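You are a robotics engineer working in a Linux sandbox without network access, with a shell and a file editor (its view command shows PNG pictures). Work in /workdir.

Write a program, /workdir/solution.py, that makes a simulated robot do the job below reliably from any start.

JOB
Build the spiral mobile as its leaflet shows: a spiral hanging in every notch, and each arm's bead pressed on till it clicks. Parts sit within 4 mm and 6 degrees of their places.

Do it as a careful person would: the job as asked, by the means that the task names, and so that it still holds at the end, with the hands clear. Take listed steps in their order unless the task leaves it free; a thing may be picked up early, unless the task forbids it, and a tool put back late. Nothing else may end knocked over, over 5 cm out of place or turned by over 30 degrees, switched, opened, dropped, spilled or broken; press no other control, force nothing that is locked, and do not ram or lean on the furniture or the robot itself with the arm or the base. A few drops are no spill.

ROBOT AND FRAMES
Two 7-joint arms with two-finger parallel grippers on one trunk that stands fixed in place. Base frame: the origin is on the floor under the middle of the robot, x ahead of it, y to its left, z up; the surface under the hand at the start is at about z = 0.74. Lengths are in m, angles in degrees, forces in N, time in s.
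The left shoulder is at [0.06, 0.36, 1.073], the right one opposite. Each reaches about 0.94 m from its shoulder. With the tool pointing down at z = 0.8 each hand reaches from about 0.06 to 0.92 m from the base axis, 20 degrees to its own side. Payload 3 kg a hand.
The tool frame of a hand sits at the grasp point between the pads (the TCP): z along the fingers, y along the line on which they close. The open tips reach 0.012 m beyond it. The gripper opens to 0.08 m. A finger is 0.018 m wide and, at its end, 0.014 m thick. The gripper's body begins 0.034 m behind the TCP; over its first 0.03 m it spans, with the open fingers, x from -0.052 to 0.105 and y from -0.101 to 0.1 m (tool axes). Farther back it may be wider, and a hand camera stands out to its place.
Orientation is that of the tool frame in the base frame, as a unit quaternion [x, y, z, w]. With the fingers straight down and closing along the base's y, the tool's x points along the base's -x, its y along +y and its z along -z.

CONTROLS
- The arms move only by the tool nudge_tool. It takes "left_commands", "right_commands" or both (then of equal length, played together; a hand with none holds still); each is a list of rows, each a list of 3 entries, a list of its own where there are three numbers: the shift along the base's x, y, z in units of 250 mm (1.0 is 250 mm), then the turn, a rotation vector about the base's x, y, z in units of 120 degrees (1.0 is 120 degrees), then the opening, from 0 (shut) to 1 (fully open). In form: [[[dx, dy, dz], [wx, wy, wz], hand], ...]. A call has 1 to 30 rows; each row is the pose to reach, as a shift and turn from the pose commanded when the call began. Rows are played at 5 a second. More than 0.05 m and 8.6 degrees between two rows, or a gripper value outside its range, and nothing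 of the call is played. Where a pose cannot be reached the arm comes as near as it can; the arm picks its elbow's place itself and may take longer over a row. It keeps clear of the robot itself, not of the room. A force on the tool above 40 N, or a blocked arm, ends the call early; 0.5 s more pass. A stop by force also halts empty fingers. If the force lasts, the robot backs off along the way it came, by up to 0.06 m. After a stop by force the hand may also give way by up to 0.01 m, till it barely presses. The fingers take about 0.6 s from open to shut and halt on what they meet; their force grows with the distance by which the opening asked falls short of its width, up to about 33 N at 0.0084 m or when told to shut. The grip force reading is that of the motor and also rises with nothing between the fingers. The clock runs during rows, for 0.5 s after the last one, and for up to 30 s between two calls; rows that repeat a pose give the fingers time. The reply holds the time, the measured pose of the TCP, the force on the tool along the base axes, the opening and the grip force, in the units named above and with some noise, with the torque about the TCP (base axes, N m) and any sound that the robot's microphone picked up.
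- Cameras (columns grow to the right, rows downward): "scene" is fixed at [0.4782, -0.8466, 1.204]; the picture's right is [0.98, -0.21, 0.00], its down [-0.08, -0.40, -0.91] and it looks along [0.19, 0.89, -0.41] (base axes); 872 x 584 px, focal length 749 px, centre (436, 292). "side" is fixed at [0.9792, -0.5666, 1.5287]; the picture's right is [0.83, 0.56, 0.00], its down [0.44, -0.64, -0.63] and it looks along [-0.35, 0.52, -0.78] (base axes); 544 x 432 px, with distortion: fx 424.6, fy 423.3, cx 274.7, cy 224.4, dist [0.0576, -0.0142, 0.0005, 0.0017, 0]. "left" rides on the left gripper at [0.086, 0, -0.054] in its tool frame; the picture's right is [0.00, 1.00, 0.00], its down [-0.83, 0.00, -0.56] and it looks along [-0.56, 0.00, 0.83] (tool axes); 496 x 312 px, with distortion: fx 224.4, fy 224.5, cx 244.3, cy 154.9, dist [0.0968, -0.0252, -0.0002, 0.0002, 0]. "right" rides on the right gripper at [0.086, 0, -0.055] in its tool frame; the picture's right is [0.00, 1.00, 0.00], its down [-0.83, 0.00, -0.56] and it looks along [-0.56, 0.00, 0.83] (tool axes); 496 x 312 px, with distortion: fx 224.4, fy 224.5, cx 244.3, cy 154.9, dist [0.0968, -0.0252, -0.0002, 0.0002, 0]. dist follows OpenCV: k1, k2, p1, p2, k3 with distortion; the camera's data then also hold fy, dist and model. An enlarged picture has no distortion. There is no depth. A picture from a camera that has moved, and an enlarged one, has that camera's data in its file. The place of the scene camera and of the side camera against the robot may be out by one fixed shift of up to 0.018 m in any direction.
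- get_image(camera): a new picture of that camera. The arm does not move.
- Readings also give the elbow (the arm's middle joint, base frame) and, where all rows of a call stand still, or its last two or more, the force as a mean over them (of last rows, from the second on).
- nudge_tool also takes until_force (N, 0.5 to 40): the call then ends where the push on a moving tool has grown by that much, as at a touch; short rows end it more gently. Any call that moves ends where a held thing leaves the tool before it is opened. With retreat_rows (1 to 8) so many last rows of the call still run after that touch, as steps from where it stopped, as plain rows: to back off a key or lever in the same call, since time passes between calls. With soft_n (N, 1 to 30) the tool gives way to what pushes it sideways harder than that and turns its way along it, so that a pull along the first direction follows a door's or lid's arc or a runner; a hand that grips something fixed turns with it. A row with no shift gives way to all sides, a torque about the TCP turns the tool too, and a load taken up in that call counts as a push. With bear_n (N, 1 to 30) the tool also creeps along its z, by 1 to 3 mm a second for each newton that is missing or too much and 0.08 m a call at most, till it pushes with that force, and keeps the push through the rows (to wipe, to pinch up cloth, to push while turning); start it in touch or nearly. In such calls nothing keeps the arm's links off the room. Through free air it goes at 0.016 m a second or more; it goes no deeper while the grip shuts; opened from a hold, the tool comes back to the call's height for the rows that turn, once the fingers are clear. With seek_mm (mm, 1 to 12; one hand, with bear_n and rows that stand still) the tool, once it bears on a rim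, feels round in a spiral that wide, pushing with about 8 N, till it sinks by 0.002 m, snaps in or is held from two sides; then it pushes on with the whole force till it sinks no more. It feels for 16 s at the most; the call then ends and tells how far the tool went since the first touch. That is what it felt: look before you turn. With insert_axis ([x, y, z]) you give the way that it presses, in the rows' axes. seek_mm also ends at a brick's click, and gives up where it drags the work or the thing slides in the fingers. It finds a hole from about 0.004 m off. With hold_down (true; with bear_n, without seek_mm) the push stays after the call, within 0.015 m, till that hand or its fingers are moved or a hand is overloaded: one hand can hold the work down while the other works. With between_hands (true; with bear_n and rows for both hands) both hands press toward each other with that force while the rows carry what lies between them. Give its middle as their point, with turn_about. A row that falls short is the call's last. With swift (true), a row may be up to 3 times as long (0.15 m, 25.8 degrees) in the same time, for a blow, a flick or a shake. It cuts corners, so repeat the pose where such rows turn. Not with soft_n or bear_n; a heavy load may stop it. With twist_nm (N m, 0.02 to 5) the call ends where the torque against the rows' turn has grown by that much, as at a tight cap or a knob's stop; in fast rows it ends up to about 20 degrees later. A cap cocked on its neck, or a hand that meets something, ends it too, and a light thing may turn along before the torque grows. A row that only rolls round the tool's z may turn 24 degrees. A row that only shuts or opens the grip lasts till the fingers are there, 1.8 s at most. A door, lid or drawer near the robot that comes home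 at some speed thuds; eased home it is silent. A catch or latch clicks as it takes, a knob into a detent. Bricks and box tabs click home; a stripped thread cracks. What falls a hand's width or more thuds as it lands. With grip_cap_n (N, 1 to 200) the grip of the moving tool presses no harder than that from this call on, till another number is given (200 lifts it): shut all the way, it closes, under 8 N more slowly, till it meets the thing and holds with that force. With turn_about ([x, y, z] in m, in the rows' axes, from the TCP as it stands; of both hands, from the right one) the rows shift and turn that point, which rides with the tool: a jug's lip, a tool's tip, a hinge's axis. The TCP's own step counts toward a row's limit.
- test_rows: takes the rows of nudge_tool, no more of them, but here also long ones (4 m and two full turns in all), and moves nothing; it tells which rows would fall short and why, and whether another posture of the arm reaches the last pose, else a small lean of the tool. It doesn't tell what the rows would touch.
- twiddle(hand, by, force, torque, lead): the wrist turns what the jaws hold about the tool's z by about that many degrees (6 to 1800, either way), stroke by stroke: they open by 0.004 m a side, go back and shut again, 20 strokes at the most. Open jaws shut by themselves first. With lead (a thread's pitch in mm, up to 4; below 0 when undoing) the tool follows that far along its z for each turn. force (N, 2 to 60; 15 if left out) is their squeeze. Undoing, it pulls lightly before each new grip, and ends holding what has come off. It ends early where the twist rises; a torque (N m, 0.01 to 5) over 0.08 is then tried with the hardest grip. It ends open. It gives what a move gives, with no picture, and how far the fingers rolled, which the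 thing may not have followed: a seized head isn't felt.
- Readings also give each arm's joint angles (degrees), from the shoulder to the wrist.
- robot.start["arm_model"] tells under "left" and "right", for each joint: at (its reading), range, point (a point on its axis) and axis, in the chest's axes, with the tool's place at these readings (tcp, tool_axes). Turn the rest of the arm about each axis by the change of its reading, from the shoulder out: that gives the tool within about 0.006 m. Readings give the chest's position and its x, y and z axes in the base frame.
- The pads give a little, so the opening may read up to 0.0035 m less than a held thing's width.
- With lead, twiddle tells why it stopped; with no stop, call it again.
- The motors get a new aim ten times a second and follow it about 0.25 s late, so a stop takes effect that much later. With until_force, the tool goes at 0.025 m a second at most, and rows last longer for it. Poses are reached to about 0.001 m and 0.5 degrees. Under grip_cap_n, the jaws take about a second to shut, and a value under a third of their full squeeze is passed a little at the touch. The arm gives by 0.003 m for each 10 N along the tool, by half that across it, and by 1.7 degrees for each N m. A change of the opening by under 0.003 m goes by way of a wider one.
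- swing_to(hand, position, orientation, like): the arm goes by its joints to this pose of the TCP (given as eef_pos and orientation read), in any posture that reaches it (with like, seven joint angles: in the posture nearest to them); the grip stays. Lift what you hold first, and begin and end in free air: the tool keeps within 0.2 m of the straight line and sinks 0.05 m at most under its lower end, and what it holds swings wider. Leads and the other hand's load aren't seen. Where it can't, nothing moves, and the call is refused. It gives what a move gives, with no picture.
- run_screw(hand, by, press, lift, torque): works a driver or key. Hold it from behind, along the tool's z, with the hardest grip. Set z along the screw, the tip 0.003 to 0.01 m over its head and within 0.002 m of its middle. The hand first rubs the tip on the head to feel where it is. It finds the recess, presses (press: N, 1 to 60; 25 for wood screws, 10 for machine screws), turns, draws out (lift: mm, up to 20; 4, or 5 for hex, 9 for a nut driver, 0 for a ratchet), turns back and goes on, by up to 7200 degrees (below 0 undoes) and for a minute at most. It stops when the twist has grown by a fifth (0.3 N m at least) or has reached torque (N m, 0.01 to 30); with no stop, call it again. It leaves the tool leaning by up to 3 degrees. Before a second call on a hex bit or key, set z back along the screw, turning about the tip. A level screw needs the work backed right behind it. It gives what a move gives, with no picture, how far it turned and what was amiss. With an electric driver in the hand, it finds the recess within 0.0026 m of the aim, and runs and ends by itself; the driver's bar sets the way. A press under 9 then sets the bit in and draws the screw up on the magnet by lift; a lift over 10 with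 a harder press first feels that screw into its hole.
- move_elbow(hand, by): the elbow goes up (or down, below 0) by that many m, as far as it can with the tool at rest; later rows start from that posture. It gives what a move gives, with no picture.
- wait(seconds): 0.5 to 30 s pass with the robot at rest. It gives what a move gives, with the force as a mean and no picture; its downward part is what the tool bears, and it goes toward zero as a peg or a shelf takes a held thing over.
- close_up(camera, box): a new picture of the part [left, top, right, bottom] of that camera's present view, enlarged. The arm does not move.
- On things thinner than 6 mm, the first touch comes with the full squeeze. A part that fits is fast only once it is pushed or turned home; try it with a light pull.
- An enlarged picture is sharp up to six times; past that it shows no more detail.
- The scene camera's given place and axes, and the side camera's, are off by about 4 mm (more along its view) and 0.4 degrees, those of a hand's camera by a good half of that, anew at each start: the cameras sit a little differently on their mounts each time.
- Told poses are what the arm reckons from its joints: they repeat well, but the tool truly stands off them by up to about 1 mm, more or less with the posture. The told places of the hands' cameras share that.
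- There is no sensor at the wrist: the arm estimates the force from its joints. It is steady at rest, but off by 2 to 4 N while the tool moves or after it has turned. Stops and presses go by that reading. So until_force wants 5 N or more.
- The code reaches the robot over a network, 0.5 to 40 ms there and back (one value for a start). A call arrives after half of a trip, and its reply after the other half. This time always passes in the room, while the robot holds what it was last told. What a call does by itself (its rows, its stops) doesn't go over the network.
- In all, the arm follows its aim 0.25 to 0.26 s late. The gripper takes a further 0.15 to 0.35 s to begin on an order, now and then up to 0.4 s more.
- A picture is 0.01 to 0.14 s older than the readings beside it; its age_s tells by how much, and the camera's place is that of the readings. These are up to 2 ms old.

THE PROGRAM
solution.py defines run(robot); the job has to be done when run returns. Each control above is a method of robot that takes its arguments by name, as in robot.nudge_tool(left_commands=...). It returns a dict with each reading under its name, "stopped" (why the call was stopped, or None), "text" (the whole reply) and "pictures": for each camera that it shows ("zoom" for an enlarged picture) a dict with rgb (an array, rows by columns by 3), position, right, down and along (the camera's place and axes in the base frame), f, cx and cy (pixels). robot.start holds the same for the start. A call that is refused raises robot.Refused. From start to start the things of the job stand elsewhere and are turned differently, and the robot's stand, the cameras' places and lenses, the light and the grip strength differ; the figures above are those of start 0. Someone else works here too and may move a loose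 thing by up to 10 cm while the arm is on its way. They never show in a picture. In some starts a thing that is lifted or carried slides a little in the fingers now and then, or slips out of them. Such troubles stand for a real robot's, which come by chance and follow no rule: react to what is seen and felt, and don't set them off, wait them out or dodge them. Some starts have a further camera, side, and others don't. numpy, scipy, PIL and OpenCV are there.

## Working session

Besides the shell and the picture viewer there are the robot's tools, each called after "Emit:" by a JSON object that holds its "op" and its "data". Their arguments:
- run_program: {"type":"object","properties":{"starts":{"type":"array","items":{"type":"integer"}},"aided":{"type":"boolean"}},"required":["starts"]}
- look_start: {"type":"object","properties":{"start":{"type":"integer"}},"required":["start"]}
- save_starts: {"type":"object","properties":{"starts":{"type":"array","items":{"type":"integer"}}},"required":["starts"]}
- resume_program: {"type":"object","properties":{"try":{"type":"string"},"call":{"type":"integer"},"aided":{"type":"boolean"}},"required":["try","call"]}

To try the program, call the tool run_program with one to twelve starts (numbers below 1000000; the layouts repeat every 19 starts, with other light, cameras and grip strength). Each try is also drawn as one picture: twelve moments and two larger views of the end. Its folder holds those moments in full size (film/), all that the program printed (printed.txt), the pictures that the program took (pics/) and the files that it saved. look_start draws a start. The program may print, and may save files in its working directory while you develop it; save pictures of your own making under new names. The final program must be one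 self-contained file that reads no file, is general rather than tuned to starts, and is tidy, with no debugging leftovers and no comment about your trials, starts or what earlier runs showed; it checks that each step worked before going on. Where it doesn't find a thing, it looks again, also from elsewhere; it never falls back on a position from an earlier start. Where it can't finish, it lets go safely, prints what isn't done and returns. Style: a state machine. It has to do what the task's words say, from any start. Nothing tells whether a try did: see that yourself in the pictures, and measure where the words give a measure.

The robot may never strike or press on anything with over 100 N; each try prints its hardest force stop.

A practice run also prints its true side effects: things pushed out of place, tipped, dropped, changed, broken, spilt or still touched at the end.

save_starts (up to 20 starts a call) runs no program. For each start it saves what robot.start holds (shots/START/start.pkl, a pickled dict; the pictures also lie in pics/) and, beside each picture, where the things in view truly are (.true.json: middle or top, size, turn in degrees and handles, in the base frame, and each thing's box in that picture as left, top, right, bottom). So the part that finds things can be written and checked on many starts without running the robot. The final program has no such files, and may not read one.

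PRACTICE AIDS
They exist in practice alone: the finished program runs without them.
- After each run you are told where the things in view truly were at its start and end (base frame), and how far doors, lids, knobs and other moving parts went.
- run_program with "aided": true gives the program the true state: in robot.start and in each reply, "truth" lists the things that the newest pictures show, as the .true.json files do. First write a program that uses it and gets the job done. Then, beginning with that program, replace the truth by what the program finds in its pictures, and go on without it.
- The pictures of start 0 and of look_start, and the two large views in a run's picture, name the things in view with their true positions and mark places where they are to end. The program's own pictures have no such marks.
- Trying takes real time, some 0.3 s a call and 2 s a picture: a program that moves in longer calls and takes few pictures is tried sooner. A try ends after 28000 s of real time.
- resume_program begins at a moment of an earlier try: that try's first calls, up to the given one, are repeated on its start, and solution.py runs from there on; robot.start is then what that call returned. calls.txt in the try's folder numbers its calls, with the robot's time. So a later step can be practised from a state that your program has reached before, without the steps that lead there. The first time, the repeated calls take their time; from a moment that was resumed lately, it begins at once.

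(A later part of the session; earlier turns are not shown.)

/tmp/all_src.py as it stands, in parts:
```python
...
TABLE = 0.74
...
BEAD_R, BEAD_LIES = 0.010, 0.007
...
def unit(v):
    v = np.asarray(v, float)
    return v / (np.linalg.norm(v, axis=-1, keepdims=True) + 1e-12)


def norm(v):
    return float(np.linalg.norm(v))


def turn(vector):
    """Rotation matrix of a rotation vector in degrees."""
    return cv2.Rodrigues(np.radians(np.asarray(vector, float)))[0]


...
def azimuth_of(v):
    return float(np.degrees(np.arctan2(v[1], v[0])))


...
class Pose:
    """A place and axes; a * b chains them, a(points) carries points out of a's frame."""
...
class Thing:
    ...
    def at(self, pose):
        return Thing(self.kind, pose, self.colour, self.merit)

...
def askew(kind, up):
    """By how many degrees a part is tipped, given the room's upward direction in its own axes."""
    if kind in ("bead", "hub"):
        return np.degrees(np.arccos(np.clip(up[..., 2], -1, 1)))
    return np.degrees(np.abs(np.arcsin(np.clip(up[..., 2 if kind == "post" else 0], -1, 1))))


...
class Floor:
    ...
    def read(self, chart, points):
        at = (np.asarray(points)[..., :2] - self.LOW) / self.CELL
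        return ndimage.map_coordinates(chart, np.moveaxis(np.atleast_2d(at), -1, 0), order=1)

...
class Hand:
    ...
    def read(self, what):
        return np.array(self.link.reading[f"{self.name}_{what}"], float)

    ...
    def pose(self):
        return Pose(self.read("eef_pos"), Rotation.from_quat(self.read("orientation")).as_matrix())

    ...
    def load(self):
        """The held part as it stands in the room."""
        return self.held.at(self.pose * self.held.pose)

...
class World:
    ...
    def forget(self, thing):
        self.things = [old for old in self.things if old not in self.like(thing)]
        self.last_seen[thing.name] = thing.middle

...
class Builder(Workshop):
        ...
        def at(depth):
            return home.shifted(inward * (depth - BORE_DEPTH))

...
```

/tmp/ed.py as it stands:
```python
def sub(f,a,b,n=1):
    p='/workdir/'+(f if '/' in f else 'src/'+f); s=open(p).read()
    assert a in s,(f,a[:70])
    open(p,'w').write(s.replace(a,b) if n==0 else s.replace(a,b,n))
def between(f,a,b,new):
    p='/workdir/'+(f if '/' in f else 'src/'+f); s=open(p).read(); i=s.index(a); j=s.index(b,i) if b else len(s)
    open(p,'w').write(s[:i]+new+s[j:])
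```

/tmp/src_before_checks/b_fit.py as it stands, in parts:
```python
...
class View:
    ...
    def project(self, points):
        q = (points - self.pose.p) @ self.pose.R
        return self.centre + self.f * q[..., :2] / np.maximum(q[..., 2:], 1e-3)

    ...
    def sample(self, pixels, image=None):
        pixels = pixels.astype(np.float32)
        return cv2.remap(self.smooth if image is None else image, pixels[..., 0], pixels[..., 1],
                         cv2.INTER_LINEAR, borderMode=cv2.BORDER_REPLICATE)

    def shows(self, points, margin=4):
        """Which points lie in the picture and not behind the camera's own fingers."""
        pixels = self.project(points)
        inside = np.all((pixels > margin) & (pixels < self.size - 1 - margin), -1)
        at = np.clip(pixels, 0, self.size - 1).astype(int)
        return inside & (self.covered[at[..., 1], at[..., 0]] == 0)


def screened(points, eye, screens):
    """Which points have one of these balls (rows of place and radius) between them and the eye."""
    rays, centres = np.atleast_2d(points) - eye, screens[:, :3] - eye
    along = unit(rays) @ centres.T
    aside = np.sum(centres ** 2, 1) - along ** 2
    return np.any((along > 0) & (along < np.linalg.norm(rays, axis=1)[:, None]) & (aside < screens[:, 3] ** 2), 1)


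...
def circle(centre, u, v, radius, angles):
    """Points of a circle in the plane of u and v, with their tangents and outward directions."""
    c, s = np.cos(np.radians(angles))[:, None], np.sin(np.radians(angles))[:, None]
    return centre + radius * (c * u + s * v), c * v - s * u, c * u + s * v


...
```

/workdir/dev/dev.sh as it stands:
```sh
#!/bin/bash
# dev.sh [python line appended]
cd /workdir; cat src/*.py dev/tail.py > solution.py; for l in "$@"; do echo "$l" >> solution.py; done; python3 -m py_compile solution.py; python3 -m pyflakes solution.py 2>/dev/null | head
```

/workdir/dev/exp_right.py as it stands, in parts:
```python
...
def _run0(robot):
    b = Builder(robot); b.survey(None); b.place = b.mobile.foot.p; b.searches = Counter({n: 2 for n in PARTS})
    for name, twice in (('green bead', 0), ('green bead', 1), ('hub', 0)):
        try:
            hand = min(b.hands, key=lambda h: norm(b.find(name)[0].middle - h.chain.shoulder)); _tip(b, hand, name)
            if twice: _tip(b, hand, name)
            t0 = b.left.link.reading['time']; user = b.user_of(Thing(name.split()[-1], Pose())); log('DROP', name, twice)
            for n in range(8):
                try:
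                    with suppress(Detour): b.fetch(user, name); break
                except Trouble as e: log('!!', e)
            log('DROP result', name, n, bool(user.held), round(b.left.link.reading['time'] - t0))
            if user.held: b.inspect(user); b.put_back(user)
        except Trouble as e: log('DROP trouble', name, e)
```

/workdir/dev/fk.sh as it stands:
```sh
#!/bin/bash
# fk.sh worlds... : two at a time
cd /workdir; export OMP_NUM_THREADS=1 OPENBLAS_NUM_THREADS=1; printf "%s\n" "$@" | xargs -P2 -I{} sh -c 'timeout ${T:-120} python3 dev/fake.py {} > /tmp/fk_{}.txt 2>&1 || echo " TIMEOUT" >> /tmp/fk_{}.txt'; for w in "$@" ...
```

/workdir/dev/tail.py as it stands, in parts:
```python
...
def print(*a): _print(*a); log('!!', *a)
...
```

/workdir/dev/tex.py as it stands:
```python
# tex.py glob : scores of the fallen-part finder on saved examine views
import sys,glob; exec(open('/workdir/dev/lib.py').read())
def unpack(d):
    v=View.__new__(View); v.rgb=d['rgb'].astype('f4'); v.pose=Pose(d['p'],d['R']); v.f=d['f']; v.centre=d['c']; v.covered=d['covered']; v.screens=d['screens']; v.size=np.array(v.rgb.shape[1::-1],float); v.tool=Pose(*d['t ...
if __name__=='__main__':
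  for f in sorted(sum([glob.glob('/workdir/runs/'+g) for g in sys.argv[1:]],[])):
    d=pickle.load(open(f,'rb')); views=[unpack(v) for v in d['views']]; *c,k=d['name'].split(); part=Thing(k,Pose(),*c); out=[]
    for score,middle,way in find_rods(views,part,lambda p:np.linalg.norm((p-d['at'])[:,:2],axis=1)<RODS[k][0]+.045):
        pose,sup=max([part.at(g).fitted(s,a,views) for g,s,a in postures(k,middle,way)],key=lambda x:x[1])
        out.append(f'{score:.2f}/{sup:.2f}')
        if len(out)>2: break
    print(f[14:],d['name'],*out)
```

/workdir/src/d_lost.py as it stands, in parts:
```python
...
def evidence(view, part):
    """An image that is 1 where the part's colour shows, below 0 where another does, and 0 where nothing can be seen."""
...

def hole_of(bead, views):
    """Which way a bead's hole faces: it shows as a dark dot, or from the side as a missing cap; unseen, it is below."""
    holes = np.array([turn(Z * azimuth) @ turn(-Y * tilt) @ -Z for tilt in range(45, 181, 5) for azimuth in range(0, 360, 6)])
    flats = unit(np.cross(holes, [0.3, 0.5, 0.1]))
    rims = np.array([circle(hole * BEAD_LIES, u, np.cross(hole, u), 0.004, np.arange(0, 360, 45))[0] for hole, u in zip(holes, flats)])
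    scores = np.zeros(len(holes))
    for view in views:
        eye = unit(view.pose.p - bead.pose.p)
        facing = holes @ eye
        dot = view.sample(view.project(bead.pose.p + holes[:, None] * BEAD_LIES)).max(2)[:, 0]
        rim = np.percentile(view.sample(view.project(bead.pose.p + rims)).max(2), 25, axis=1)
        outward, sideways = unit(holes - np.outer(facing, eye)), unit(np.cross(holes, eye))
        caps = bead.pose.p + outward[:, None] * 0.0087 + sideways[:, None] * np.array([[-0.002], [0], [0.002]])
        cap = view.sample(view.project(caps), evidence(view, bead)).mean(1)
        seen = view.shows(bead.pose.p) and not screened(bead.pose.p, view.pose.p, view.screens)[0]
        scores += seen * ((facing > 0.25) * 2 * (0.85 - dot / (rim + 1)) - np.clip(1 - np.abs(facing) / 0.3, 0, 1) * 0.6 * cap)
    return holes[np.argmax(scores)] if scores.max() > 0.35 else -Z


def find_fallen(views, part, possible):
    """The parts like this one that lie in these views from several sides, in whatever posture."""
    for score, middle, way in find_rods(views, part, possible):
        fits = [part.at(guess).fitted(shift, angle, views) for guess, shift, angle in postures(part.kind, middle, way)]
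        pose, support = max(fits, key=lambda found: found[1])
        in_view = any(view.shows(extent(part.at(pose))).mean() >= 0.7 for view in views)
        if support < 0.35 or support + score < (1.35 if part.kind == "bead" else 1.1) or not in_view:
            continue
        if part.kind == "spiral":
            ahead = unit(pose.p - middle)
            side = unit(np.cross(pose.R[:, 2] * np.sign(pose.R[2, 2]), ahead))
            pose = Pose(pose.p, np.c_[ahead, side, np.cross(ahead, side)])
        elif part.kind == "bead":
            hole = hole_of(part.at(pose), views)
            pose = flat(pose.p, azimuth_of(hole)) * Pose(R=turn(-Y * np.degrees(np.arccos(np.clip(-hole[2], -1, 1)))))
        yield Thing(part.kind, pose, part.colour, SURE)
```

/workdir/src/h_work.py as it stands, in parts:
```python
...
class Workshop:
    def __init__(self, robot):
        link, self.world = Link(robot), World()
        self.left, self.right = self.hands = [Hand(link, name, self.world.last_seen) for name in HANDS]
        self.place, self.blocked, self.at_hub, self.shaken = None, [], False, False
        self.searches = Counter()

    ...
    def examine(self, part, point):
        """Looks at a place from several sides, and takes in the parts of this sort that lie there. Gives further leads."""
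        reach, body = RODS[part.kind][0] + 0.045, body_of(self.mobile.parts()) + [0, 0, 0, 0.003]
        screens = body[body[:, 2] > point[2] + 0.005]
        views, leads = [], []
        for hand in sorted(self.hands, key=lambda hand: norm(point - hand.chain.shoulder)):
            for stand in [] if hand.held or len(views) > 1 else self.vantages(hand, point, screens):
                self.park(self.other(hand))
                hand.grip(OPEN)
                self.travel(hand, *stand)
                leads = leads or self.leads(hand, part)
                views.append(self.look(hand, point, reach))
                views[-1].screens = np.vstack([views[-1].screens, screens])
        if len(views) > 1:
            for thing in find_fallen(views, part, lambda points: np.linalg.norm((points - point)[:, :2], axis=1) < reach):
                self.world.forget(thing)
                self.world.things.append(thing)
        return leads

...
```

View /tmp/m.png

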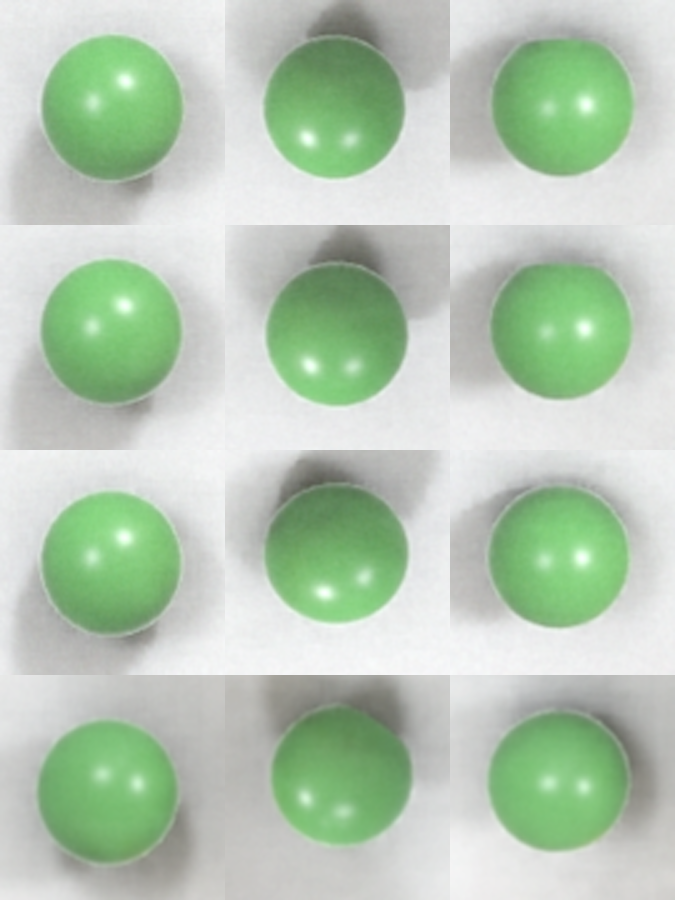

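```bash
cd /workdir; grep -n "def evidence" -A16 src/d_lost.py | cut -d- -f2-; grep -n "def sample" -A8 src/b_fit.py | cut -d- -f2-; grep -n "^def circle" -A8 src/*.py | cut -d- -f3-
cat > /tmp/t.py <<'E'
import sys; sys.argv=sys.argv[:1]
exec(open('/workdir/dev/tex.py').read().replace("if __name__=='__main__':","if 0:"))
def hole2(bead, views):
    holes = np.array([turn(Z * azimuth) @ turn(-Y * tilt) @ -Z for tilt in range(45, 181, 5) for azimuth in range(0, 360, 6)])
    flats = unit(np.cross(holes, [0.3, 0.5, 0.1]))
    rims = np.array([circle(hole * BEAD_LIES, u, np.cross(hole, u), 0.004, np.arange(0, 360, 45))[0] for hole, u in zip(holes, flats)])
    a = np.zeros(len(holes)); b = a.copy(); prof=[]
    for view in views:
        eye = unit(view.pose.p - bead.pose.p)
        dot = view.sample(view.project(bead.pose.p + holes[:, None] * BEAD_LIES)).max(2)[:, 0]
        rim = np.percentile(view.sample(view.project(bead.pose.p + rims)).max(2), 25, axis=1)
        u = unit(np.cross(eye, X + 0.3 * Y)); ways = circle(np.zeros(3), u, np.cross(eye, u), 1.0, np.arange(0, 360, 10))[0]
        radii = np.arange(0.006, 0.0125, 0.0001)
        reach = (view.sample(view.project(bead.pose.p + ways[:, None] * radii[:, None]), evidence(view, bead)) > 0.5).sum(1) * 0.1
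        along = holes @ ways.T
        cut = np.minimum(10 * (BEAD_LIES / BEAD_R) / np.maximum(along, 1e-3), 10) 
        cut = 10 * np.cos(np.maximum(np.arccos(BEAD_LIES / BEAD_R) - np.arccos(np.clip(along,-1,1)), 0))
        basis = np.c_[np.ones(36), ways @ u, ways @ np.cross(eye, u)]; P = np.eye(36) - basis @ np.linalg.pinv(basis)
        d, e = P @ reach, cut @ P
        seen = view.shows(bead.pose.p) and not screened(bead.pose.p, view.pose.p, view.screens)[0]
        a += seen * (holes @ eye > 0.25) * 2 * (0.85 - dot / (rim + 1)); b += seen * (np.abs(d).sum() - np.abs(d - e).sum(1)); prof.append(np.abs(d).mean())
    return holes, a, b, prof
for f in sorted(glob.glob('/workdir/runs/03*/ex*.pkl')):
    d=pickle.load(open(f,'rb'))
    if d['name']!='green bead': continue
    views=[unpack(v) for v in d['views']]; part=Thing('bead',Pose(),'green'); tr=[x for x in d['truth'] if 'bead' in x['name']]
    for t in find_fallen(views,part,lambda p:np.linalg.norm((p-d['at'])[:,:2],axis=1)<.055):
        holes,a,b,prof=hole2(t,views); ti=lambda h:f"{np.degrees(np.arccos(-h[2])):.0f}/{azimuth_of(h):.0f}"
        s=a+b/5
        print(f[15:],'true',tr and tr[0]['tilt'],f"z={t.pose.p[2]:.4f} old {askew('bead',t.pose.R[2]):.0f}/{t.pose.yaw:.0f} | dot {a.max():.2f} dent {b.max():.1f} {ti(holes[b.argmax()])} | sum {s.max():.2f} {ti(holes[s.argmax()])}",np.round(prof,2)); break
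E
python3 /tmp/t.py
```

```text
17:def evidence(view, part):
    """An image that is 1 where the part's colour shows, below 0 where another does, and 0 where nothing can be seen."""
    classes = Classes(view)
    mask = classes.colour[part.colour] if part.colour else classes.dark if part.kind == "post" else classes.light
    if part.kind == "spiral":
        size = int(view.f * 0.013 / (view.pose.p[2] - TABLE)) | 1
        mask = cv2.morphologyEx(mask.astype(np.uint8), cv2.MORPH_CLOSE, cv2.getStructuringElement(cv2.MORPH_ELLIPSE, (size, size)))
    image = (np.where(mask, 1, np.where(classes.grey, -1, -0.4)) * ~classes.rim).astype(np.float32)
    blank(image, view, view.screens)
    return image


def rod_scores(middles, ways, kind, sights):
    """How well rods at these places fill the patches of colour in the views, with none of it around them."""
    half, radius, height = RODS[kind]
    lengthwise, across = np.linspace(-1, 1, 4 + int(half / 0.008)) * (half - radius / 2), np.array([-0.7, 0, 0.7]) * radius
    groups = [(1.0, lengthwise, across), (-0.4, lengthwise, np.outer((-1, 1), radius + np.array([0.001, 0.004])).ravel()),
41:    def sample(self, pixels, image=None):
        pixels = pixels.astype(np.float32)
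        return cv2.remap(self.smooth if image is None else image, pixels[..., 0], pixels[..., 1],
                         cv2.INTER_LINEAR, borderMode=cv2.BORDER_REPLICATE)

    def shows(self, points, margin=4):
        """Which points lie in the picture and not behind the camera's own fingers."""
        pixels = self.project(points)
        inside = np.all((pixels > margin) & (pixels < self.size - 1 - margin), -1)
src/b_fit.py:86:def circle(centre, u, v, radius, angles):
    """Points of a circle in the plane of u and v, with their tangents and outward directions."""
    c, s = np.cos(np.radians(angles))[:, None], np.sin(np.radians(angles))[:, None]
    return centre + radius * (c * u + s * v), c * v - s * u, c * u + s * v


def tube_edge(points, along, radius, eye, tint):
    side = unit(np.cross(along, points - eye))
    return np.vstack([edge(points + s * radius * side, along, -s * side, tint) for s in (1, -1)])
32_start22/ex010.pkl true 47 z=0.7488 old 0/-180 | dot 0.00 dent 0.7 135/108 | sum -0.05 45/90 [0.07 0.13 0.08]
32_start22/ex013.pkl true 0 z=0.7468 old 0/-180 | dot 0.00 dent 6.2 70/126 | sum 1.25 70/126 [0.1  0.17 0.7 ]
32_start22/ex016.pkl true 0 z=0.7479 old 0/-180 | dot 0.00 dent 0.6 130/96 | sum 0.06 45/-84 [0.08 0.09 0.09]
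32_start29/ex011.pkl true 143 z=0.7501 old 150/12 | dot 2.67 dent 3.4 145/-162 | sum 3.31 150/-162 [0.08 0.23 0.06]
32_start29/ex013.pkl true 118 z=0.7497 old 125/180 | dot 1.95 dent 5.8 115/6 | sum 2.68 120/0 [0.13 0.1  0.23]
34_start29/ex014.pkl true 0 z=0.7479 old 0/-180 | dot 0.00 dent 4.3 95/18 | sum 0.48 95/12 [0.66 0.09 0.73]
35_start24/ex003.pkl true 0 z=0.7476 old 0/-180 | dot 0.00 dent 0.4 140/108 | sum -0.00 45/-84 [0.07 0.1  0.05]
36_start24/ex002.pkl true 143 z=0.7496 old 145/90 | dot 3.56 dent 1.0 140/114 | sum 3.56 145/-90 [0.12 0.11 0.12]
36_start24/ex004.pkl true 180 z=0.7497 old 175/-36 | dot 4.22 dent 0.3 145/72 | sum 4.22 175/144 [0.08 0.05 0.08]
36_start24/ex006.pkl true 121 z=0.7492 old 125/174 | dot 2.36 dent 7.4 140/-6 | sum 3.69 125/-6 [0.1  0.11 0.3 ]
36_start24/ex008.pkl true 47 z=0.7495 old 0/-180 | dot 0.00 dent 1.6 45/180 | sum 0.32 45/180 [0.08 0.1  0.15]
36_start24/ex011.pkl true 47 z=0.7496 old 0/-180 | dot 0.00 dent 1.6 45/180 | sum 0.31 45/180 [0.08 0.1  0.17]
36_start24/ex013.pkl true 87 z=0.7489 old 90/18 | dot 0.97 dent 3.5 85/18 | sum 1.65 85/12 [0.26 0.12 0.07]
36_start24/ex015.pkl true 0 z=0.7474 old 0/-180 | dot 0.00 dent 0.7 140/114 | sum -0.06 45/90 [0.07 0.1  0.07]
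36_start29/ex002.pkl true 90 z=0.7497 old 90/-36 | dot 0.90 dent 3.3 90/-30 | sum 1.53 90/-30 [0.36 0.11 0.07]
36_start29/ex004.pkl true 0 z=0.7476 old 0/-180 | dot 0.00 dent 0.7 140/114 | sum -0.03 45/78 [0.06 0.12 0.08]
36_start29/ex007.pkl true 0 z=0.7478 old 0/-180 | dot 0.00 dent 0.4 140/108 | sum -0.04 45/-90 [0.08 0.11 0.07]
36_start29/ex009.pkl true 87 z=0.7503 old 85/66 | dot 0.00 dent 15.2 80/66 | sum 3.04 80/66 [0.31 0.41 0.14]
36_start29/ex011.pkl true 87 z=0.7499 old 90/-48 | dot 0.51 dent 7.7 80/-48 | sum 1.89 85/-42 [0.29 0.2  0.08]
36_start29/ex013.pkl true 0 z=0.7481 old 0/-180 | dot 0.00 dent 0.8 135/108 | sum -0.01 45/-102 [0.08 0.11 0.08]
```

```bash
cd /workdir; python3 - <<'E'
exec(open('dev/ed.py').read())
between('src/d_lost.py','def hole_of(bead, views):','def find_fallen(','''def dent_scores(bead, view, holes):
    """How much better than a full circle the bead's outline is explained by a cap cut off at each of these holes."""
    eye = unit(view.pose.p - bead.pose.p)
    across = unit(np.cross(eye, X + 0.3 * Y))
    ways = circle(np.zeros(3), across, np.cross(eye, across), 1.0, np.arange(0, 360, 10))[0]
    spokes = bead.pose.p + ways[:, None] * np.arange(0.006, 0.0125, 0.0001)[:, None]
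    reach = (view.sample(view.project(spokes), evidence(view, bead)) > 0.5).sum(1) * 0.0001
    cut = BEAD_R * np.cos(np.maximum(np.arccos(BEAD_LIES / BEAD_R) - np.arccos(np.clip(holes @ ways.T, -1, 1)), 0))
    any_circle = np.c_[np.ones(len(ways)), ways]
    dents = np.eye(len(ways)) - any_circle @ np.linalg.pinv(any_circle, 1e-6)
    return (np.abs(reach @ dents).sum() - np.abs((reach - cut) @ dents).sum(1)) * 200


def hole_of(bead, views):
    """Which way a bead's hole faces: it shows as a dark dot or a dent, and the bead lies lower when it is below."""
    holes = np.array([turn(Z * azimuth) @ turn(-Y * tilt) @ -Z for tilt in range(45, 181, 5) for azimuth in range(0, 360, 6)])
    flats = unit(np.cross(holes, [0.3, 0.5, 0.1]))
    rims = np.array([circle(hole * BEAD_LIES, u, np.cross(hole, u), 0.004, np.arange(0, 360, 45))[0] for hole, u in zip(holes, flats)])
    scores = np.full(len(holes), np.clip(1000 * (bead.pose.p[2] - TABLE - (BEAD_R + BEAD_LIES) / 2), -1.5, 1))
    for view in views:
        if view.shows(bead.pose.p) and not screened(bead.pose.p, view.pose.p, view.screens)[0]:
            dot = view.sample(view.project(bead.pose.p + holes[:, None] * BEAD_LIES)).max(2)[:, 0]
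            rim = np.percentile(view.sample(view.project(bead.pose.p + rims)).max(2), 25, axis=1)
            facing = holes @ unit(view.pose.p - bead.pose.p) > 0.25
            scores += facing * 2 * (0.85 - dot / (rim + 1)) + dent_scores(bead, view, holes)
    return holes[np.argmax(scores)] if scores.max() > 0.1 else -Z


''')
sub('src/h_work.py','''                self.world.forget(thing)
                self.world.things.append(thing)
        return leads''','''                if thing.kind == "bead" and 40 < askew("bead", thing.pose.R[2]) < 55:
                    # So slight a tip is hard to tell, and every third time the bead is tried as it lies.
                    self.doubts += 1
                    thing = thing if self.doubts % 3 else thing.at(Pose(thing.pose.p))
                self.world.forget(thing)
                self.world.things.append(thing)
        return leads''')
sub('src/h_work.py','self.searches = Counter()','self.searches, self.doubts = Counter(), 0')
E
cat > /tmp/t.py <<'E'
import sys; sys.argv=sys.argv[:1]
exec(open('/workdir/dev/tex.py').read().replace("if __name__=='__main__':","if 0:"))
for f in sorted(glob.glob('/workdir/runs/03*/ex*.pkl')):
    d=pickle.load(open(f,'rb'))
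    if not d['name'].endswith('bead'): continue
    views=[unpack(v) for v in d['views']]; part=Thing('bead',Pose(),d['name'].split()[0]); tr=[x for x in d['truth'] if 'bead' in x['name'] and part.colour=='green']
    for t in find_fallen(views,part,lambda p:np.linalg.norm((p-d['at'])[:,:2],axis=1)<.055):
        print(f[15:-4],'true',tr and tr[0]['tilt'],f"z={t.pose.p[2]:.4f} {askew('bead',t.pose.R[2]):.0f}/{t.pose.yaw:.0f}",end=' ; '); break
E
python3 /tmp/t.py; grep -n "^def hole_of\|^def find_fallen\|^def dent" src/d_lost.py
```

```text
32_start22/ex010 true 47 z=0.7488 45/90 ; 32_start22/ex013 true 0 z=0.7468 0/-180 ; 32_start22/ex016 true 0 z=0.7479 0/-180 ; 32_start29/ex011 true 143 z=0.7501 150/18 ; 32_start29/ex013 true 118 z=0.7497 120/180 ; 34_start24/ex118 true [] z=0.7476 0/-180 ; 34_start24/ex126 true [] z=0.7476 0/-180 ; 34_start24/ex142 true [] z=0.7479 0/-180 ; 34_start29/ex014 true 0 z=0.7479 0/-180 ; 35_start24/ex003 true 0 z=0.7476 0/-180 ; 36_start24/ex002 true 143 z=0.7496 145/90 ; 36_start24/ex004 true 180 z=0.7497 175/-36 ; 36_start24/ex006 true 121 z=0.7492 125/174 ; 36_start24/ex008 true 47 z=0.7495 45/180 ; 36_start24/ex011 true 47 z=0.7496 45/180 ; 36_start24/ex013 true 87 z=0.7489 85/12 ; 36_start24/ex015 true 0 z=0.7474 0/-180 ; 36_start29/ex002 true 90 z=0.7497 90/-30 ; 36_start29/ex004 true 0 z=0.7476 0/-180 ; 36_start29/ex007 true 0 z=0.7478 0/-180 ; 36_start29/ex009 true 87 z=0.7503 80/66 ; 36_start29/ex011 true 87 z=0.7499 85/-42 ; 36_start29/ex013 true 0 z=0.7481 0/-180 ; 100:def dent_scores(bead, view, holes):
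113:def hole_of(bead, views):
128:def find_fallen(views, part, possible):
```

```bash
cd /workdir; dev/dev.sh; cat dev/sum.sh; python3 -m py_compile solution.py; T=200 C=300 dev/fk.sh 3:1 | tail -5
```

```text
#!/bin/bash
# sum.sh RUN : short digest of each start's log
for d in /workdir/runs/$1_start*; do echo "--- $(basename $d) $(grep 'end real' $d/log.txt) | $(grep ' place' $d/log.txt | head -1| cut -c1-70)"; grep "^!!\|Traceback\|Error" $d/log.txt | cut -c1-150 | uniq -c; echo "    rings: $(grep 'ring off' $d/log.txt | awk '{printf "%s ",$3}') relays: $(grep -c '== relay' $d/log.txt) seeks: $(grep -c ' seek<' $d/log.txt)"; done
== 3:1 OK   P=[ 0.67 -0.05] t=1473 carry=570 cpu=37 turns=15 relays=pub,grb,ara,STS,STS,yes drops=ara@[ 0.71 -0.23]a0 ara@[ 0.78 -0.3 ]a0 ors@[ 0.49 -0.07]a0 ors@[ 0.44 -0.04]a0 yes@[0.46 0.03]a0 yes@[0.46 0.06]a0
```

Emit:
{"op": "run_program", "data": {"starts": [57,58,59,61]}}

```text
start 57: the program ran to its end; ended at 70 s after 46 calls; force stops 0; side effects: none; picture: runs/037_start57/film.png
truly, at the start (base frame, m): mobile foot middle [0.821, -0.031, 0.755], turned -84.0 degrees; mobile post middle [0.764, -0.199, 0.749], turned -109.0 degrees; mobile hub middle [0.602, -0.145, 0.762], turned 63.0 degrees; mobile arm middle [0.751, -0.279, 0.76], turned -86.0 degrees; mobile spiral middle [0.608, 0.113, 0.754], turned -97.0 degrees; mobile spiral middle [0.786, 0.248, 0.754], turned -92.0 degrees; mobile arm middle [0.754, -0.315, 0.76], turned -86.0 degrees; mobile spiral middle [0.789, 0.178, 0.754], turned -89.0 degrees; mobile spiral middle [0.597, 0.183, 0.754], turned -89.0 degrees; mobile arm middle [0.756, -0.351, 0.76], turned -86.0 degrees; mobile spiral middle [0.607, 0.254, 0.754], turned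 -87.0 degrees; mobile spiral middle [0.821, 0.098, 0.754], turned -85.0 degrees; mobile arm middle [0.758, -0.387, 0.76], turned -86.0 degrees; mobile spiral middle [0.807, 0.342, 0.754], turned -104.0 degrees; mobile spiral middle [0.616, 0.34, 0.754], turned -97.0 degrees; end bead middle [0.61, 0.002, 0.749], turned -48.0 degrees
truly, at the end (base frame, m): mobile foot middle [0.821, -0.031, 0.755], turned -84.0 degrees; mobile post middle [0.764, -0.199, 0.749], turned -109.0 degrees; mobile hub middle [0.602, -0.145, 0.762], turned 63.0 degrees; mobile arm middle [0.751, -0.279, 0.76], turned -86.0 degrees; mobile spiral middle [0.608, 0.113, 0.754], turned -97.0 degrees; mobile spiral middle [0.786, 0.248, 0.754], turned -92.0 degrees; mobile arm middle [0.754, -0.315, 0.76], turned -86.0 degrees; mobile spiral middle [0.789, 0.178, 0.754], turned -89.0 degrees; mobile spiral middle [0.597, 0.183, 0.754], turned -89.0 degrees; mobile arm middle [0.756, -0.351, 0.76], turned -86.0 degrees; mobile spiral middle [0.607, 0.254, 0.754], turned -87.0 degrees; mobile spiral middle [0.821, 0.098, 0.754], turned -85.0 degrees; mobile arm middle [0.758, -0.387, 0.76], turned -86.0 degrees; mobile spiral middle [0.807, 0.342, 0.754], turned -104.0 degrees; mobile spiral middle [0.616, 0.34, 0.754], turned -97.0 degrees; end bead middle [0.61, 0.002, 0.749], turned -48.0 degrees
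the_way
    return np.min(off_path(body, start, place) - body[:, 3]) < FOOT_R + 0.008 + margin or room_to_take(thing, place)[0] < margin
                                                                                          ~~~~~~~~~~~~^^^^^^^^^^^^^^
  File "solution.py", line 1208, in room_to_take
    grip, side, needed = {"spiral": (-0.045, 1, 0.175), "arm": (0.05, -1, 0.155), "bead": (0, 1, 0.165), "hub": (0, -1, 0.125)}[thing.kind]
                         ~~~~~~~~~~~~~~~~~~~~~~~~~~~~~~~~~~~~~~~~~~~~~~~~~~~~~~~~~~~~~~~~~~~~~~~~~~~~~~~~~~~~~~~~~~~~~~~~~~~~~~^^^^^^^^^^^^
KeyError: 'post'

start 58: the program ran to its end; ended at 1544 s after 1025 calls; force stops 0; side effects: none; picture: runs/037_start58/film.png
truly, at the start (base frame, m): mobile foot middle [0.754, -0.063, 0.755], turned -123.0 degrees; mobile post middle [0.593, -0.217, 0.749], turned -73.0 degrees; mobile hub middle [0.618, -0.353, 0.762], turned 89.0 degrees; mobile arm middle [0.765, -0.306, 0.76], turned -104.0 degrees; mobile spiral middle [0.553, 0.069, 0.754], turned -95.0 degrees; mobile spiral middle [0.833, 0.197, 0.754], turned -91.0 degrees; mobile arm middle [0.756, -0.341, 0.76], turned -104.0 degrees; mobile spiral middle [0.784, 0.129, 0.754], turned -90.0 degrees; mobile spiral middle [0.545, 0.143, 0.754], turned -89.0 degrees; mobile arm middle [0.747, -0.376, 0.76], turned -104.0 degrees; mobile spiral middle [0.592, 0.197, 0.754], turned -92.0 degrees; mobile spiral middle [0.749, 0.07, 0.754], turned -90.0 degrees; mobile arm middle [0.738, -0.411, 0.76], turned -104.0 degrees; mobile spiral middle [0.788, 0.282, 0.754], turned -113.0 degrees; mobile spiral middle [0.609, 0.285, 0.754], turned -113.0 degrees; end bead middle [0.568, -0.012, 0.749], turned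 23.0 degrees
truly, at the end (base frame, m): mobile foot middle [0.69, -0.127, 0.755], turned -91.0 degrees; mobile post middle [0.69, -0.127, 0.835], turned -1.0 degrees; mobile hub middle [0.69, -0.127, 0.926], turned -179.0 degrees; mobile arm middle [0.692, -0.196, 0.931], turned 1.0 degrees; mobile spiral middle [0.692, -0.184, 0.866], turned 2.0 degrees; mobile spiral middle [0.693, -0.226, 0.864], turned 2.0 degrees; mobile arm middle [0.622, -0.128, 0.931], turned -90.0 degrees; mobile spiral middle [0.689, -0.069, 0.866], turned -179.0 degrees; mobile spiral middle [0.789, -0.124, 0.864], turned 92.0 degrees; mobile arm middle [0.688, -0.058, 0.931], turned -179.0 degrees; mobile spiral middle [0.749, -0.125, 0.866], turned 93.0 degrees; mobile spiral middle [0.687, -0.028, 0.864], turned -178.0 degrees; mobile arm middle [0.759, -0.125, 0.931], turned 92.0 degrees; mobile spiral middle [0.633, -0.128, 0.866], turned -90.0 degrees; mobile spiral middle [0.594, -0.128, 0.864], turned -90.0 degrees; end bead middle [0.693, -0.256, 0.928], turned 4.0 degrees
Trouble with the hub on the post: the hub doesn't go home.
Trouble with the arms in the hub: the hub isn't where it was seen.
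The mobile is built.

start 59: the program ran to its end; ended at 104 s after 64 calls; force stops 0; side effects: none; picture: runs/037_start59/film.png
truly, at the start (base frame, m): mobile foot middle [0.773, 0.038, 0.755], turned 114.0 degrees; mobile post middle [0.781, -0.113, 0.749], turned -106.0 degrees; mobile hub middle [0.646, -0.215, 0.762], turned 100.0 degrees; mobile arm middle [0.83, -0.209, 0.76], turned -109.0 degrees; mobile spiral middle [0.631, 0.181, 0.754], turned -87.0 degrees; mobile spiral middle [0.788, 0.289, 0.754], turned -91.0 degrees; mobile arm middle [0.819, -0.244, 0.76], turned -109.0 degrees; mobile spiral middle [0.799, 0.236, 0.754], turned -90.0 degrees; mobile spiral middle [0.617, 0.242, 0.754], turned -94.0 degrees; mobile arm middle [0.807, -0.278, 0.76], turned -109.0 degrees; mobile spiral middle [0.611, 0.304, 0.754], turned -95.0 degrees; mobile spiral middle [0.812, 0.177, 0.754], turned -92.0 degrees; mobile arm middle [0.796, -0.312, 0.76], turned -109.0 degrees; mobile spiral middle [0.881, 0.374, 0.754], turned -115.0 degrees; mobile spiral middle [0.651, 0.382, 0.754], turned -92.0 degrees; end bead middle [0.584, -0.109, 0.749], turned -99.0 degrees
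truly, at the end (base frame, m): mobile foot middle [0.773, 0.038, 0.755], turned 114.0 degrees; mobile post middle [0.781, -0.113, 0.749], turned -106.0 degrees; mobile hub middle [0.646, -0.215, 0.762], turned 100.0 degrees; mobile arm middle [0.83, -0.209, 0.76], turned -109.0 degrees; mobile spiral middle [0.631, 0.181, 0.754], turned -87.0 degrees; mobile spiral middle [0.788, 0.289, 0.754], turned -91.0 degrees; mobile arm middle [0.819, -0.244, 0.76], turned -109.0 degrees; mobile spiral middle [0.799, 0.236, 0.754], turned -90.0 degrees; mobile spiral middle [0.617, 0.242, 0.754], turned -94.0 degrees; mobile arm middle [0.807, -0.278, 0.76], turned -109.0 degrees; mobile spiral middle [0.611, 0.304, 0.754], turned -95.0 degrees; mobile spiral middle [0.812, 0.177, 0.754], turned -92.0 degrees; mobile arm middle [0.796, -0.312, 0.76], turned -109.0 degrees; mobile spiral middle [0.881, 0.374, 0.754], turned -115.0 degrees; mobile spiral middle [0.651, 0.382, 0.754], turned -92.0 degrees; end bead middle [0.559, -0.12, 0.749], turned -100.0 degrees
the_way
    return np.min(off_path(body, start, place) - body[:, 3]) < FOOT_R + 0.008 + margin or room_to_take(thing, place)[0] < margin
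                                                                                          ~~~~~~~~~~~~^^^^^^^^^^^^^^
  File "solution.py", line 1208, in room_to_take
    grip, side, needed = {"spiral": (-0.045, 1, 0.175), "arm": (0.05, -1, 0.155), "bead": (0, 1, 0.165), "hub": (0, -1, 0.125)}[thing.kind]
                         ~~~~~~~~~~~~~~~~~~~~~~~~~~~~~~~~~~~~~~~~~~~~~~~~~~~~~~~~~~~~~~~~~~~~~~~~~~~~~~~~~~~~~~~~~~~~~~~~~~~~~~^^^^^^^^^^^^
KeyError: 'post'

start 61: the program ran to its end; ended at 1914 s after 1226 calls; force stops 0; side effects: none; picture: runs/037_start61/film.png
truly, at the start (base frame, m): mobile foot middle [0.695, 0.061, 0.755], turned 68.0 degrees; mobile post middle [0.69, -0.093, 0.749], turned -95.0 degrees; mobile hub middle [0.615, -0.16, 0.762], turned 73.0 degrees; mobile arm middle [0.744, -0.179, 0.76], turned -98.0 degrees; mobile spiral middle [0.562, 0.221, 0.754], turned -90.0 degrees; mobile spiral middle [0.772, 0.353, 0.754], turned -91.0 degrees; mobile arm middle [0.739, -0.215, 0.76], turned -98.0 degrees; mobile spiral middle [0.746, 0.278, 0.754], turned -89.0 degrees; mobile spiral middle [0.569, 0.284, 0.754], turned -84.0 degrees; mobile arm middle [0.734, -0.25, 0.76], turned -98.0 degrees; mobile spiral middle [0.58, 0.347, 0.754], turned -92.0 degrees; mobile spiral middle [0.739, 0.217, 0.754], turned -91.0 degrees; mobile arm middle [0.728, -0.286, 0.76], turned -98.0 degrees; mobile spiral middle [0.791, 0.428, 0.754], turned -86.0 degrees; mobile spiral middle [0.568, 0.442, 0.754], turned -113.0 degrees; end bead middle [0.543, 0.108, 0.749], turned -26.0 degrees
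truly, at the end (base frame, m): mobile foot middle [0.675, 0.011, 0.755], turned 88.0 degrees; mobile post middle [0.675, 0.011, 0.835], turned 0.0 degrees; mobile hub middle [0.675, 0.011, 0.926], turned -180.0 degrees; mobile arm middle [0.677, -0.058, 0.931], turned 1.0 degrees; mobile spiral middle [0.676, -0.047, 0.866], turned 2.0 degrees; mobile spiral middle [0.678, -0.089, 0.864], turned 2.0 degrees; mobile arm middle [0.606, 0.009, 0.931], turned -89.0 degrees; mobile spiral middle [0.617, 0.01, 0.866], turned -88.0 degrees; mobile spiral middle [0.775, 0.012, 0.864], turned 91.0 degrees; mobile arm middle [0.674, 0.08, 0.931], turned 180.0 degrees; mobile spiral middle [0.674, 0.069, 0.866], turned 180.0 degrees; mobile spiral middle [0.674, 0.11, 0.864], turned 180.0 degrees; mobile arm middle [0.743, 0.012, 0.931], turned 90.0 degrees; mobile spiral middle [0.733, 0.012, 0.866], turned 91.0 degrees; mobile spiral middle [0.577, 0.008, 0.864], turned -89.0 degrees; end bead middle [0.679, -0.118, 0.928], turned 37.0 degrees
Trouble with the inner spirals: the orange spiral didn't sit right in the fingers.
The mobile is built.
```

```bash
cd /workdir; dev/sum.sh 037; for s in 57 59; do grep -v "^\[" runs/037_start$s/log.txt | grep -v "^      " | cut -c1-150 | head -32; done; sed -n 355,430p src/e_plan.py
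```

```text
--- 037_start57 end real 69 calls 46 cpu 12 |    place [ 0.74 -0.1   0.77] foot [ 0.8203 -0.032   0.77  ] 1.17965714
      1 Traceback (most recent call last):
      1 KeyError: 'post'
    rings:  relays: 2 seeks: 0
--- 037_start58 end real 1479 calls 1025 cpu 55 |    place [ 0.69 -0.13  0.77] foot [ 0.7513 -0.0645  0.77  ] 51.7839968
      1 !! Trouble with the hub on the post: the hub doesn't go home.
      1 !! Trouble with the arms in the hub: the hub isn't where it was seen.
      1 !! The mobile is built.
    rings: 1.0/1 0.7/0 1.0/-1 2.4/-2 -0.9/3 0.4/-1 -0.2/0 1.3/1 -0.5/-0 -0.5/-1 -0.5/-1 -0.8/-0 1.4/-0  relays: 2 seeks: 3
--- 037_start59 end real 89 calls 64 cpu 12 |    place [ 0.72 -0.04  0.77] foot [0.7709 0.0347 0.77  ] 41.9960508287
      1 Traceback (most recent call last):
      1 KeyError: 'post'
    rings:  relays: 3 seeks: 0
--- 037_start61 end real 1743 calls 1226 cpu 107 |    place [0.67 0.   0.77] foot [0.6937 0.0599 0.77  ] -15.132401953644
      1 !! Trouble with the inner spirals: the orange spiral didn't sit right in the fingers.
      1 !! The mobile is built.
    rings: 0.8/-0 0.3/4 -0.1/1 1.4/-0 0.7/1 0.1/0 1.3/-0 -1.1/-0 -1.1/0 -0.2/1 0.0/5 0.6/-1 -0.6/2  relays: 4 seeks: 1
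== survey [None] real=0
   place [ 0.74 -0.1   0.77] foot [ 0.8203 -0.032   0.77  ] 1.1796571443959527 leaflet [ 0.9159 -0.0292  0.74  ]
   mount [-1.7321  0.1444  1.6851] [-0.0159  0.0049  0.0141] [1.272  1.2853 1.2375]
   mount [-2.0017  1.8397 -0.7757] [-0.0509  0.0283  0.1497] [1.4543 1.4636 1.4187]
== clear ['yellow bead'] real=31
== relay ['yellow bead'] real=31
== take ['right', 'yellow bead', False] real=31
   fit 1 close_in<take<relay<free sup=0.97 p=[ 0.8822 -0.2334  0.747 ] yaw=0.0 d=[0.3 0.3 0. ] r=[0. 0. 0.] 
== set_post [None] real=61
   fit 2 view_socket<set_post sup=0.96 p=[ 0.821  -0.0314  0.77  ] yaw=5.8 d=[0.7 0.6 0. ] r=[0.  0.  4.6] 
== relay ['post'] real=69
Traceback (most recent call last):
  File "solution.py", line 2897, in run
    try: _run0(robot)
  File "solution.py", line 2781, in run
    Builder(robot).run()
    ~~~~~~~~~~~~~~~~~~^^
  File "solution.py", line 2767, in run
    steps[state](left[0])
    ~~~~~~~~~~~~^^^^^^^^^
  File "solution.py", line 2850, in wrapped
    try: r = f(self, *a, **k)
  File "solution.py", line 2378, in set_post
    self.fetch(hand, "post", accept=self.way_in)
    ~~~~~~~~~~^^^^^^^^^^^^^^^^^^^^^^^^^^^^^^^^^^
  File "solution.py", line 2125, in fetch
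    if not any(self.free(thing, accept) for thing in things if thing not in fallen):
  File "solution.py", line 2125, in <genexpr>
    if not any(self.free(thing, accept) for thing in things if thing not in fallen):
  File "solution.py", line 2107, in free
    return (not lies_well(thing) and self.roll(thing) or self.relay(thing, accept) or self.drag(thing) or self.roll(thing)
  File "solution.py", line 2850, in wrapped
== survey [None] real=0
   place [ 0.72 -0.04  0.77] foot [0.7709 0.0347 0.77  ] 41.99605082878041 leaflet [ 0.9054 -0.0136  0.74  ]
   mount [-3.4881 -0.5462  0.333 ] [-0.0078  0.0176  0.0938] [1.1533 1.1446 1.078 ]
   mount [-0.2629 -2.2552  0.3217] [-0.0177  0.1116  0.1669] [1.3552 1.2904 1.1732]
== clear ['green bead'] real=30
== relay ['green bead'] real=30
== take ['right', 'green bead', False] real=30
   fit 1 close_in<take<relay<free sup=0.99 p=[ 0.584  -0.1087  0.747 ] yaw=0.0 d=[-0.2 -0.3  0. ] r=[0. 0. 0.] 
== clear ['blue bead'] real=56
== relay ['blue bead'] real=56
== take ['left', 'blue bead', False] real=56
   fit 2 close_in<take<relay<free sup=0.99 p=[0.5775 0.0005 0.747 ] yaw=0.0 d=[0.2 0.1 0. ] r=[0. 0. 0.] 
== set_post [None] real=83
   fit 3 view_socket<set_post sup=1.00 p=[0.7733 0.0383 0.77  ] yaw=23.6 d=[4.2 1.1 0. ] r=[  0.    0.  -18.4] 
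== relay ['post'] real=89
Traceback (most recent call last):
  File "solution.py", line 2897, in run
    try: _run0(robot)
  File "solution.py", line 2781, in run
    Builder(robot).run()
    ~~~~~~~~~~~~~~~~~~^^
  File "solution.py", line 2767, in run
    steps[state](left[0])
    ~~~~~~~~~~~~^^^^^^^^^
  File "solution.py", line 2850, in wrapped
    try: r = f(self, *a, **k)
  File "solution.py", line 2378, in set_post
    self.fetch(hand, "post", accept=self.way_in)
    ~~~~~~~~~~^^^^^^^^^^^^^^^^^^^^^^^^^^^^^^^^^^
  File "solution.py", line 2125, in fetch
    if not any(self.free(thing, accept) for thing in things if thing not in fallen):
  File "solution.py", line 2125, in <genexpr>

class Floor:
    """A map of where the table is bare, apart from the mobile's own parts."""
    CELL, LOW = 0.005, np.array([0.3, -0.7])

    def __init__(self):
        self.grid = corners(0.3 + self.CELL * np.arange(150), -0.7 + self.CELL * np.arange(280), (TABLE,))
        self.bare = np.zeros(len(self.grid), bool)
        self.distance = self.from_edge = None

    def add(self, classes):
        seen = classes.view.shows(self.grid, 2) & (np.linalg.norm(self.grid - classes.view.pose.p, axis=1) < 0.6)
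        at = np.rint(classes.view.project(self.grid[seen])).astype(int)
        self.bare[seen] |= (classes.grey & (classes.value > 0.4))[at[:, 1], at[:, 0]]

    def finish(self, things, foot, leaflet):
        bare = self.bare.copy()
        for x, y, z, radius in body_of([thing for thing in things if thing.pose.p[2] < TABLE + ARM_LIES - 0.002 or thing.kind == "hub"]):
            bare |= np.hypot(self.grid[:, 0] - x, self.grid[:, 1] - y) < radius + 0.008 + 0.6 * (z - TABLE)
        bare |= np.linalg.norm((self.grid - foot.p)[:, :2], axis=1) < FOOT_R
        if leaflet:
            local = leaflet.pose.inverse()(self.grid)
            bare &= (local[:, 0] < 0) | (np.abs(local[:, 1]) > CARD_HALF)
        bare = ndimage.binary_closing(bare.reshape(150, 280), np.ones((2, 2)))
        self.distance, self.from_edge = (ndimage.distance_transform_edt(np.pad(mask, 1))[1:-1, 1:-1] * self.CELL
                                         for mask in (bare, ndimage.binary_fill_holes(bare)))

    def read(self, chart, points):
        at = (np.asarray(points)[..., :2] - self.LOW) / self.CELL
        return ndimage.map_coordinates(chart, np.moveaxis(np.atleast_2d(at), -1, 0), order=1)

    def room(self, points):
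        """The distance from these points to the table's edge or to the nearest foreign thing."""
        return self.read(self.distance, points)

    def inland(self, points):
        return self.read(self.from_edge, points)


def off_path(points, a, b):
    """The level distances of points from the straight way between a and b."""
    points, a, way = np.atleast_2d(points)[:, :2], a[:2], (b - a)[:2]
    share = np.clip((points - a) @ way / (way @ way + 1e-9), 0, 1)
    return np.linalg.norm(points - a - np.outer(share, way), axis=1)


def room_to_take(thing, places):
    """How far these places are from the hand and wrist that take a part, beyond what the mobile needs there."""
    grip, side, needed = {"spiral": (-0.045, 1, 0.175), "arm": (0.05, -1, 0.155), "bead": (0, 1, 0.165), "hub": (0, -1, 0.125)}[thing.kind]
    grip = thing.pose(X * grip)
    return off_path(places, grip, grip + 0.09 * unit([0.06, 0.36 * side, grip[2]] - grip)) - needed


def in_the_way(thing, start, place, margin=0.0):
    """Whether a part lies where the foot is drawn along, or too near the mobile to be picked up later."""
    body = body_of([thing])
    return np.min(off_path(body, start, place) - body[:, 3]) < FOOT_R + 0.008 + margin or room_to_take(thing, place)[0] < margin


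def choose_place(chain, floor, things, foot, leaflet):
    """Where the mobile is best built: in reach, over the table, and clear of the parts that are still to be picked."""
    places = corners(np.arange(0.57, 0.78, 0.01), np.arange(-0.22, 0.16, 0.01), (foot.p[2],))
    places = places[np.linalg.norm((places - chain.shoulder)[:, :2], axis=1) < 0.735]
    room = floor.room(np.linspace(foot.p, places, 12))
    cost = 3 * np.linalg.norm(places - foot.p, axis=1)
    cost += 100 * ((room.min(0) < np.minimum(FOOT_R + 0.005, room[0] - 0.003)) | (room[-1] < FOOT_R + 0.015))
    cost += 4 * np.mean([floor.room(places - X * back) < 0.01 for back in np.arange(0.12, 0.2, 0.01)], 0)
    if leaflet:
        cost += 100 * np.maximum(0, 0.14 + leaflet.pose.inverse()(places)[:, 0])
    for thing in things:
        if thing.kind != "post":
            moving = {"bead": 0.4, "hub": 0.7, "spiral": 3.0, "arm": 20.0}[thing.kind]
            cramped = {"spiral": 1 - room_to_take(thing, places) / 0.06, "arm": 1 - room_to_take(thing, places) / 0.03}.get(thing.kind, 0)
            cost += np.where([in_the_way(thing, foot.p, place) for place in places], moving, 1.5 * np.maximum(cramped, 0) ** 2)
    return places[np.argmin(cost)]
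```

```bash
cd /workdir; grep -n "def make" -A22 dev/fake.py | cut -c1-220; cp runs/037_start57/world.pkl dev/worlds/57.pkl; cp runs/037_start59/world.pkl dev/worlds/59.pkl; T=100 C=500 dev/fk.sh 0 2 | tail -8
```

```text
101:def make(w,seed=None):
102-    global find_standing_posts,find_fallen
103-    w,_,seed=w.partition(':'); globals()['SLIP']=float(os.environ.get('SLIP',.25)) if seed else 0
104-    r=Robot(pickle.load(open(f'/workdir/shots/{int(str(w).split("_")[0])%19}/start.pkl','rb'))); b=r.b=Fake(r); b.given=load(w); b.relays=[]; b.turns=0
105-    find_standing_posts=lambda c:[Thing('post',b.mobile.post)]
106-    find_fallen=lambda views,part,possible:[Thing(t.kind,t.pose,t.colour,SURE) for t in b.real if t.name==part.name and possible(t.middle[None])[0]]
107-    r.rng=np.random.default_rng([int(seed or 0),int(w.split('_')[0])]); b.drops=[]
108-    return r,b
109-def trial(w):
110-    t=time.process_time(); r,b=make(w); print('==',w,end=' ')
111-    said=[]
112-    globals()['print']=lambda *a:said.append(a[0])
113-    try: b.run()
114-    except Exception: said.append(traceback.format_exc()[-700:])
115-    del globals()['print']; print(' | '.join(f'{c}x {m[:110] if "File" not in m else m}' for m,c in Counter(said).items() if "slipped" not in m).replace('1x The mobile is built.','OK').replace('Trouble with ',''),end
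116-    print(f'   P={b.place[:2] if b.place is not None else None} t={r.t:.0f} carry={r.carry:.0f} cpu={time.process_time()-t:.0f} turns={b.turns} relays={",".join(n[:2]+n.split()[-1][0] for n in b.relays)[:90]} drops={
117-    if 'The mobile is built.' not in said: pickle.dump(dict(things=[(t.kind,t.pose.p,t.pose.R,t.colour,t.merit) for t in b.world.things],place=b.place,mobile=(b.mobile.foot.p,b.mobile.post and 1,b.mobile.hub and b.mo
118-    for (k,wh),g in r.warn.items(): print(f'   ! {k} {g*1000:.0f} {wh}')
119-    sys.stdout.flush()
120-if __name__=='__main__':
121-    for w in sys.argv[1:]:
122-        if w!='-v': trial(w)
== 0 OK   P=[ 0.74 -0.1 ] t=1144 carry=463 cpu=63 turns=12 relays=yeb,yes,pub drops=
 TIMEOUT
```

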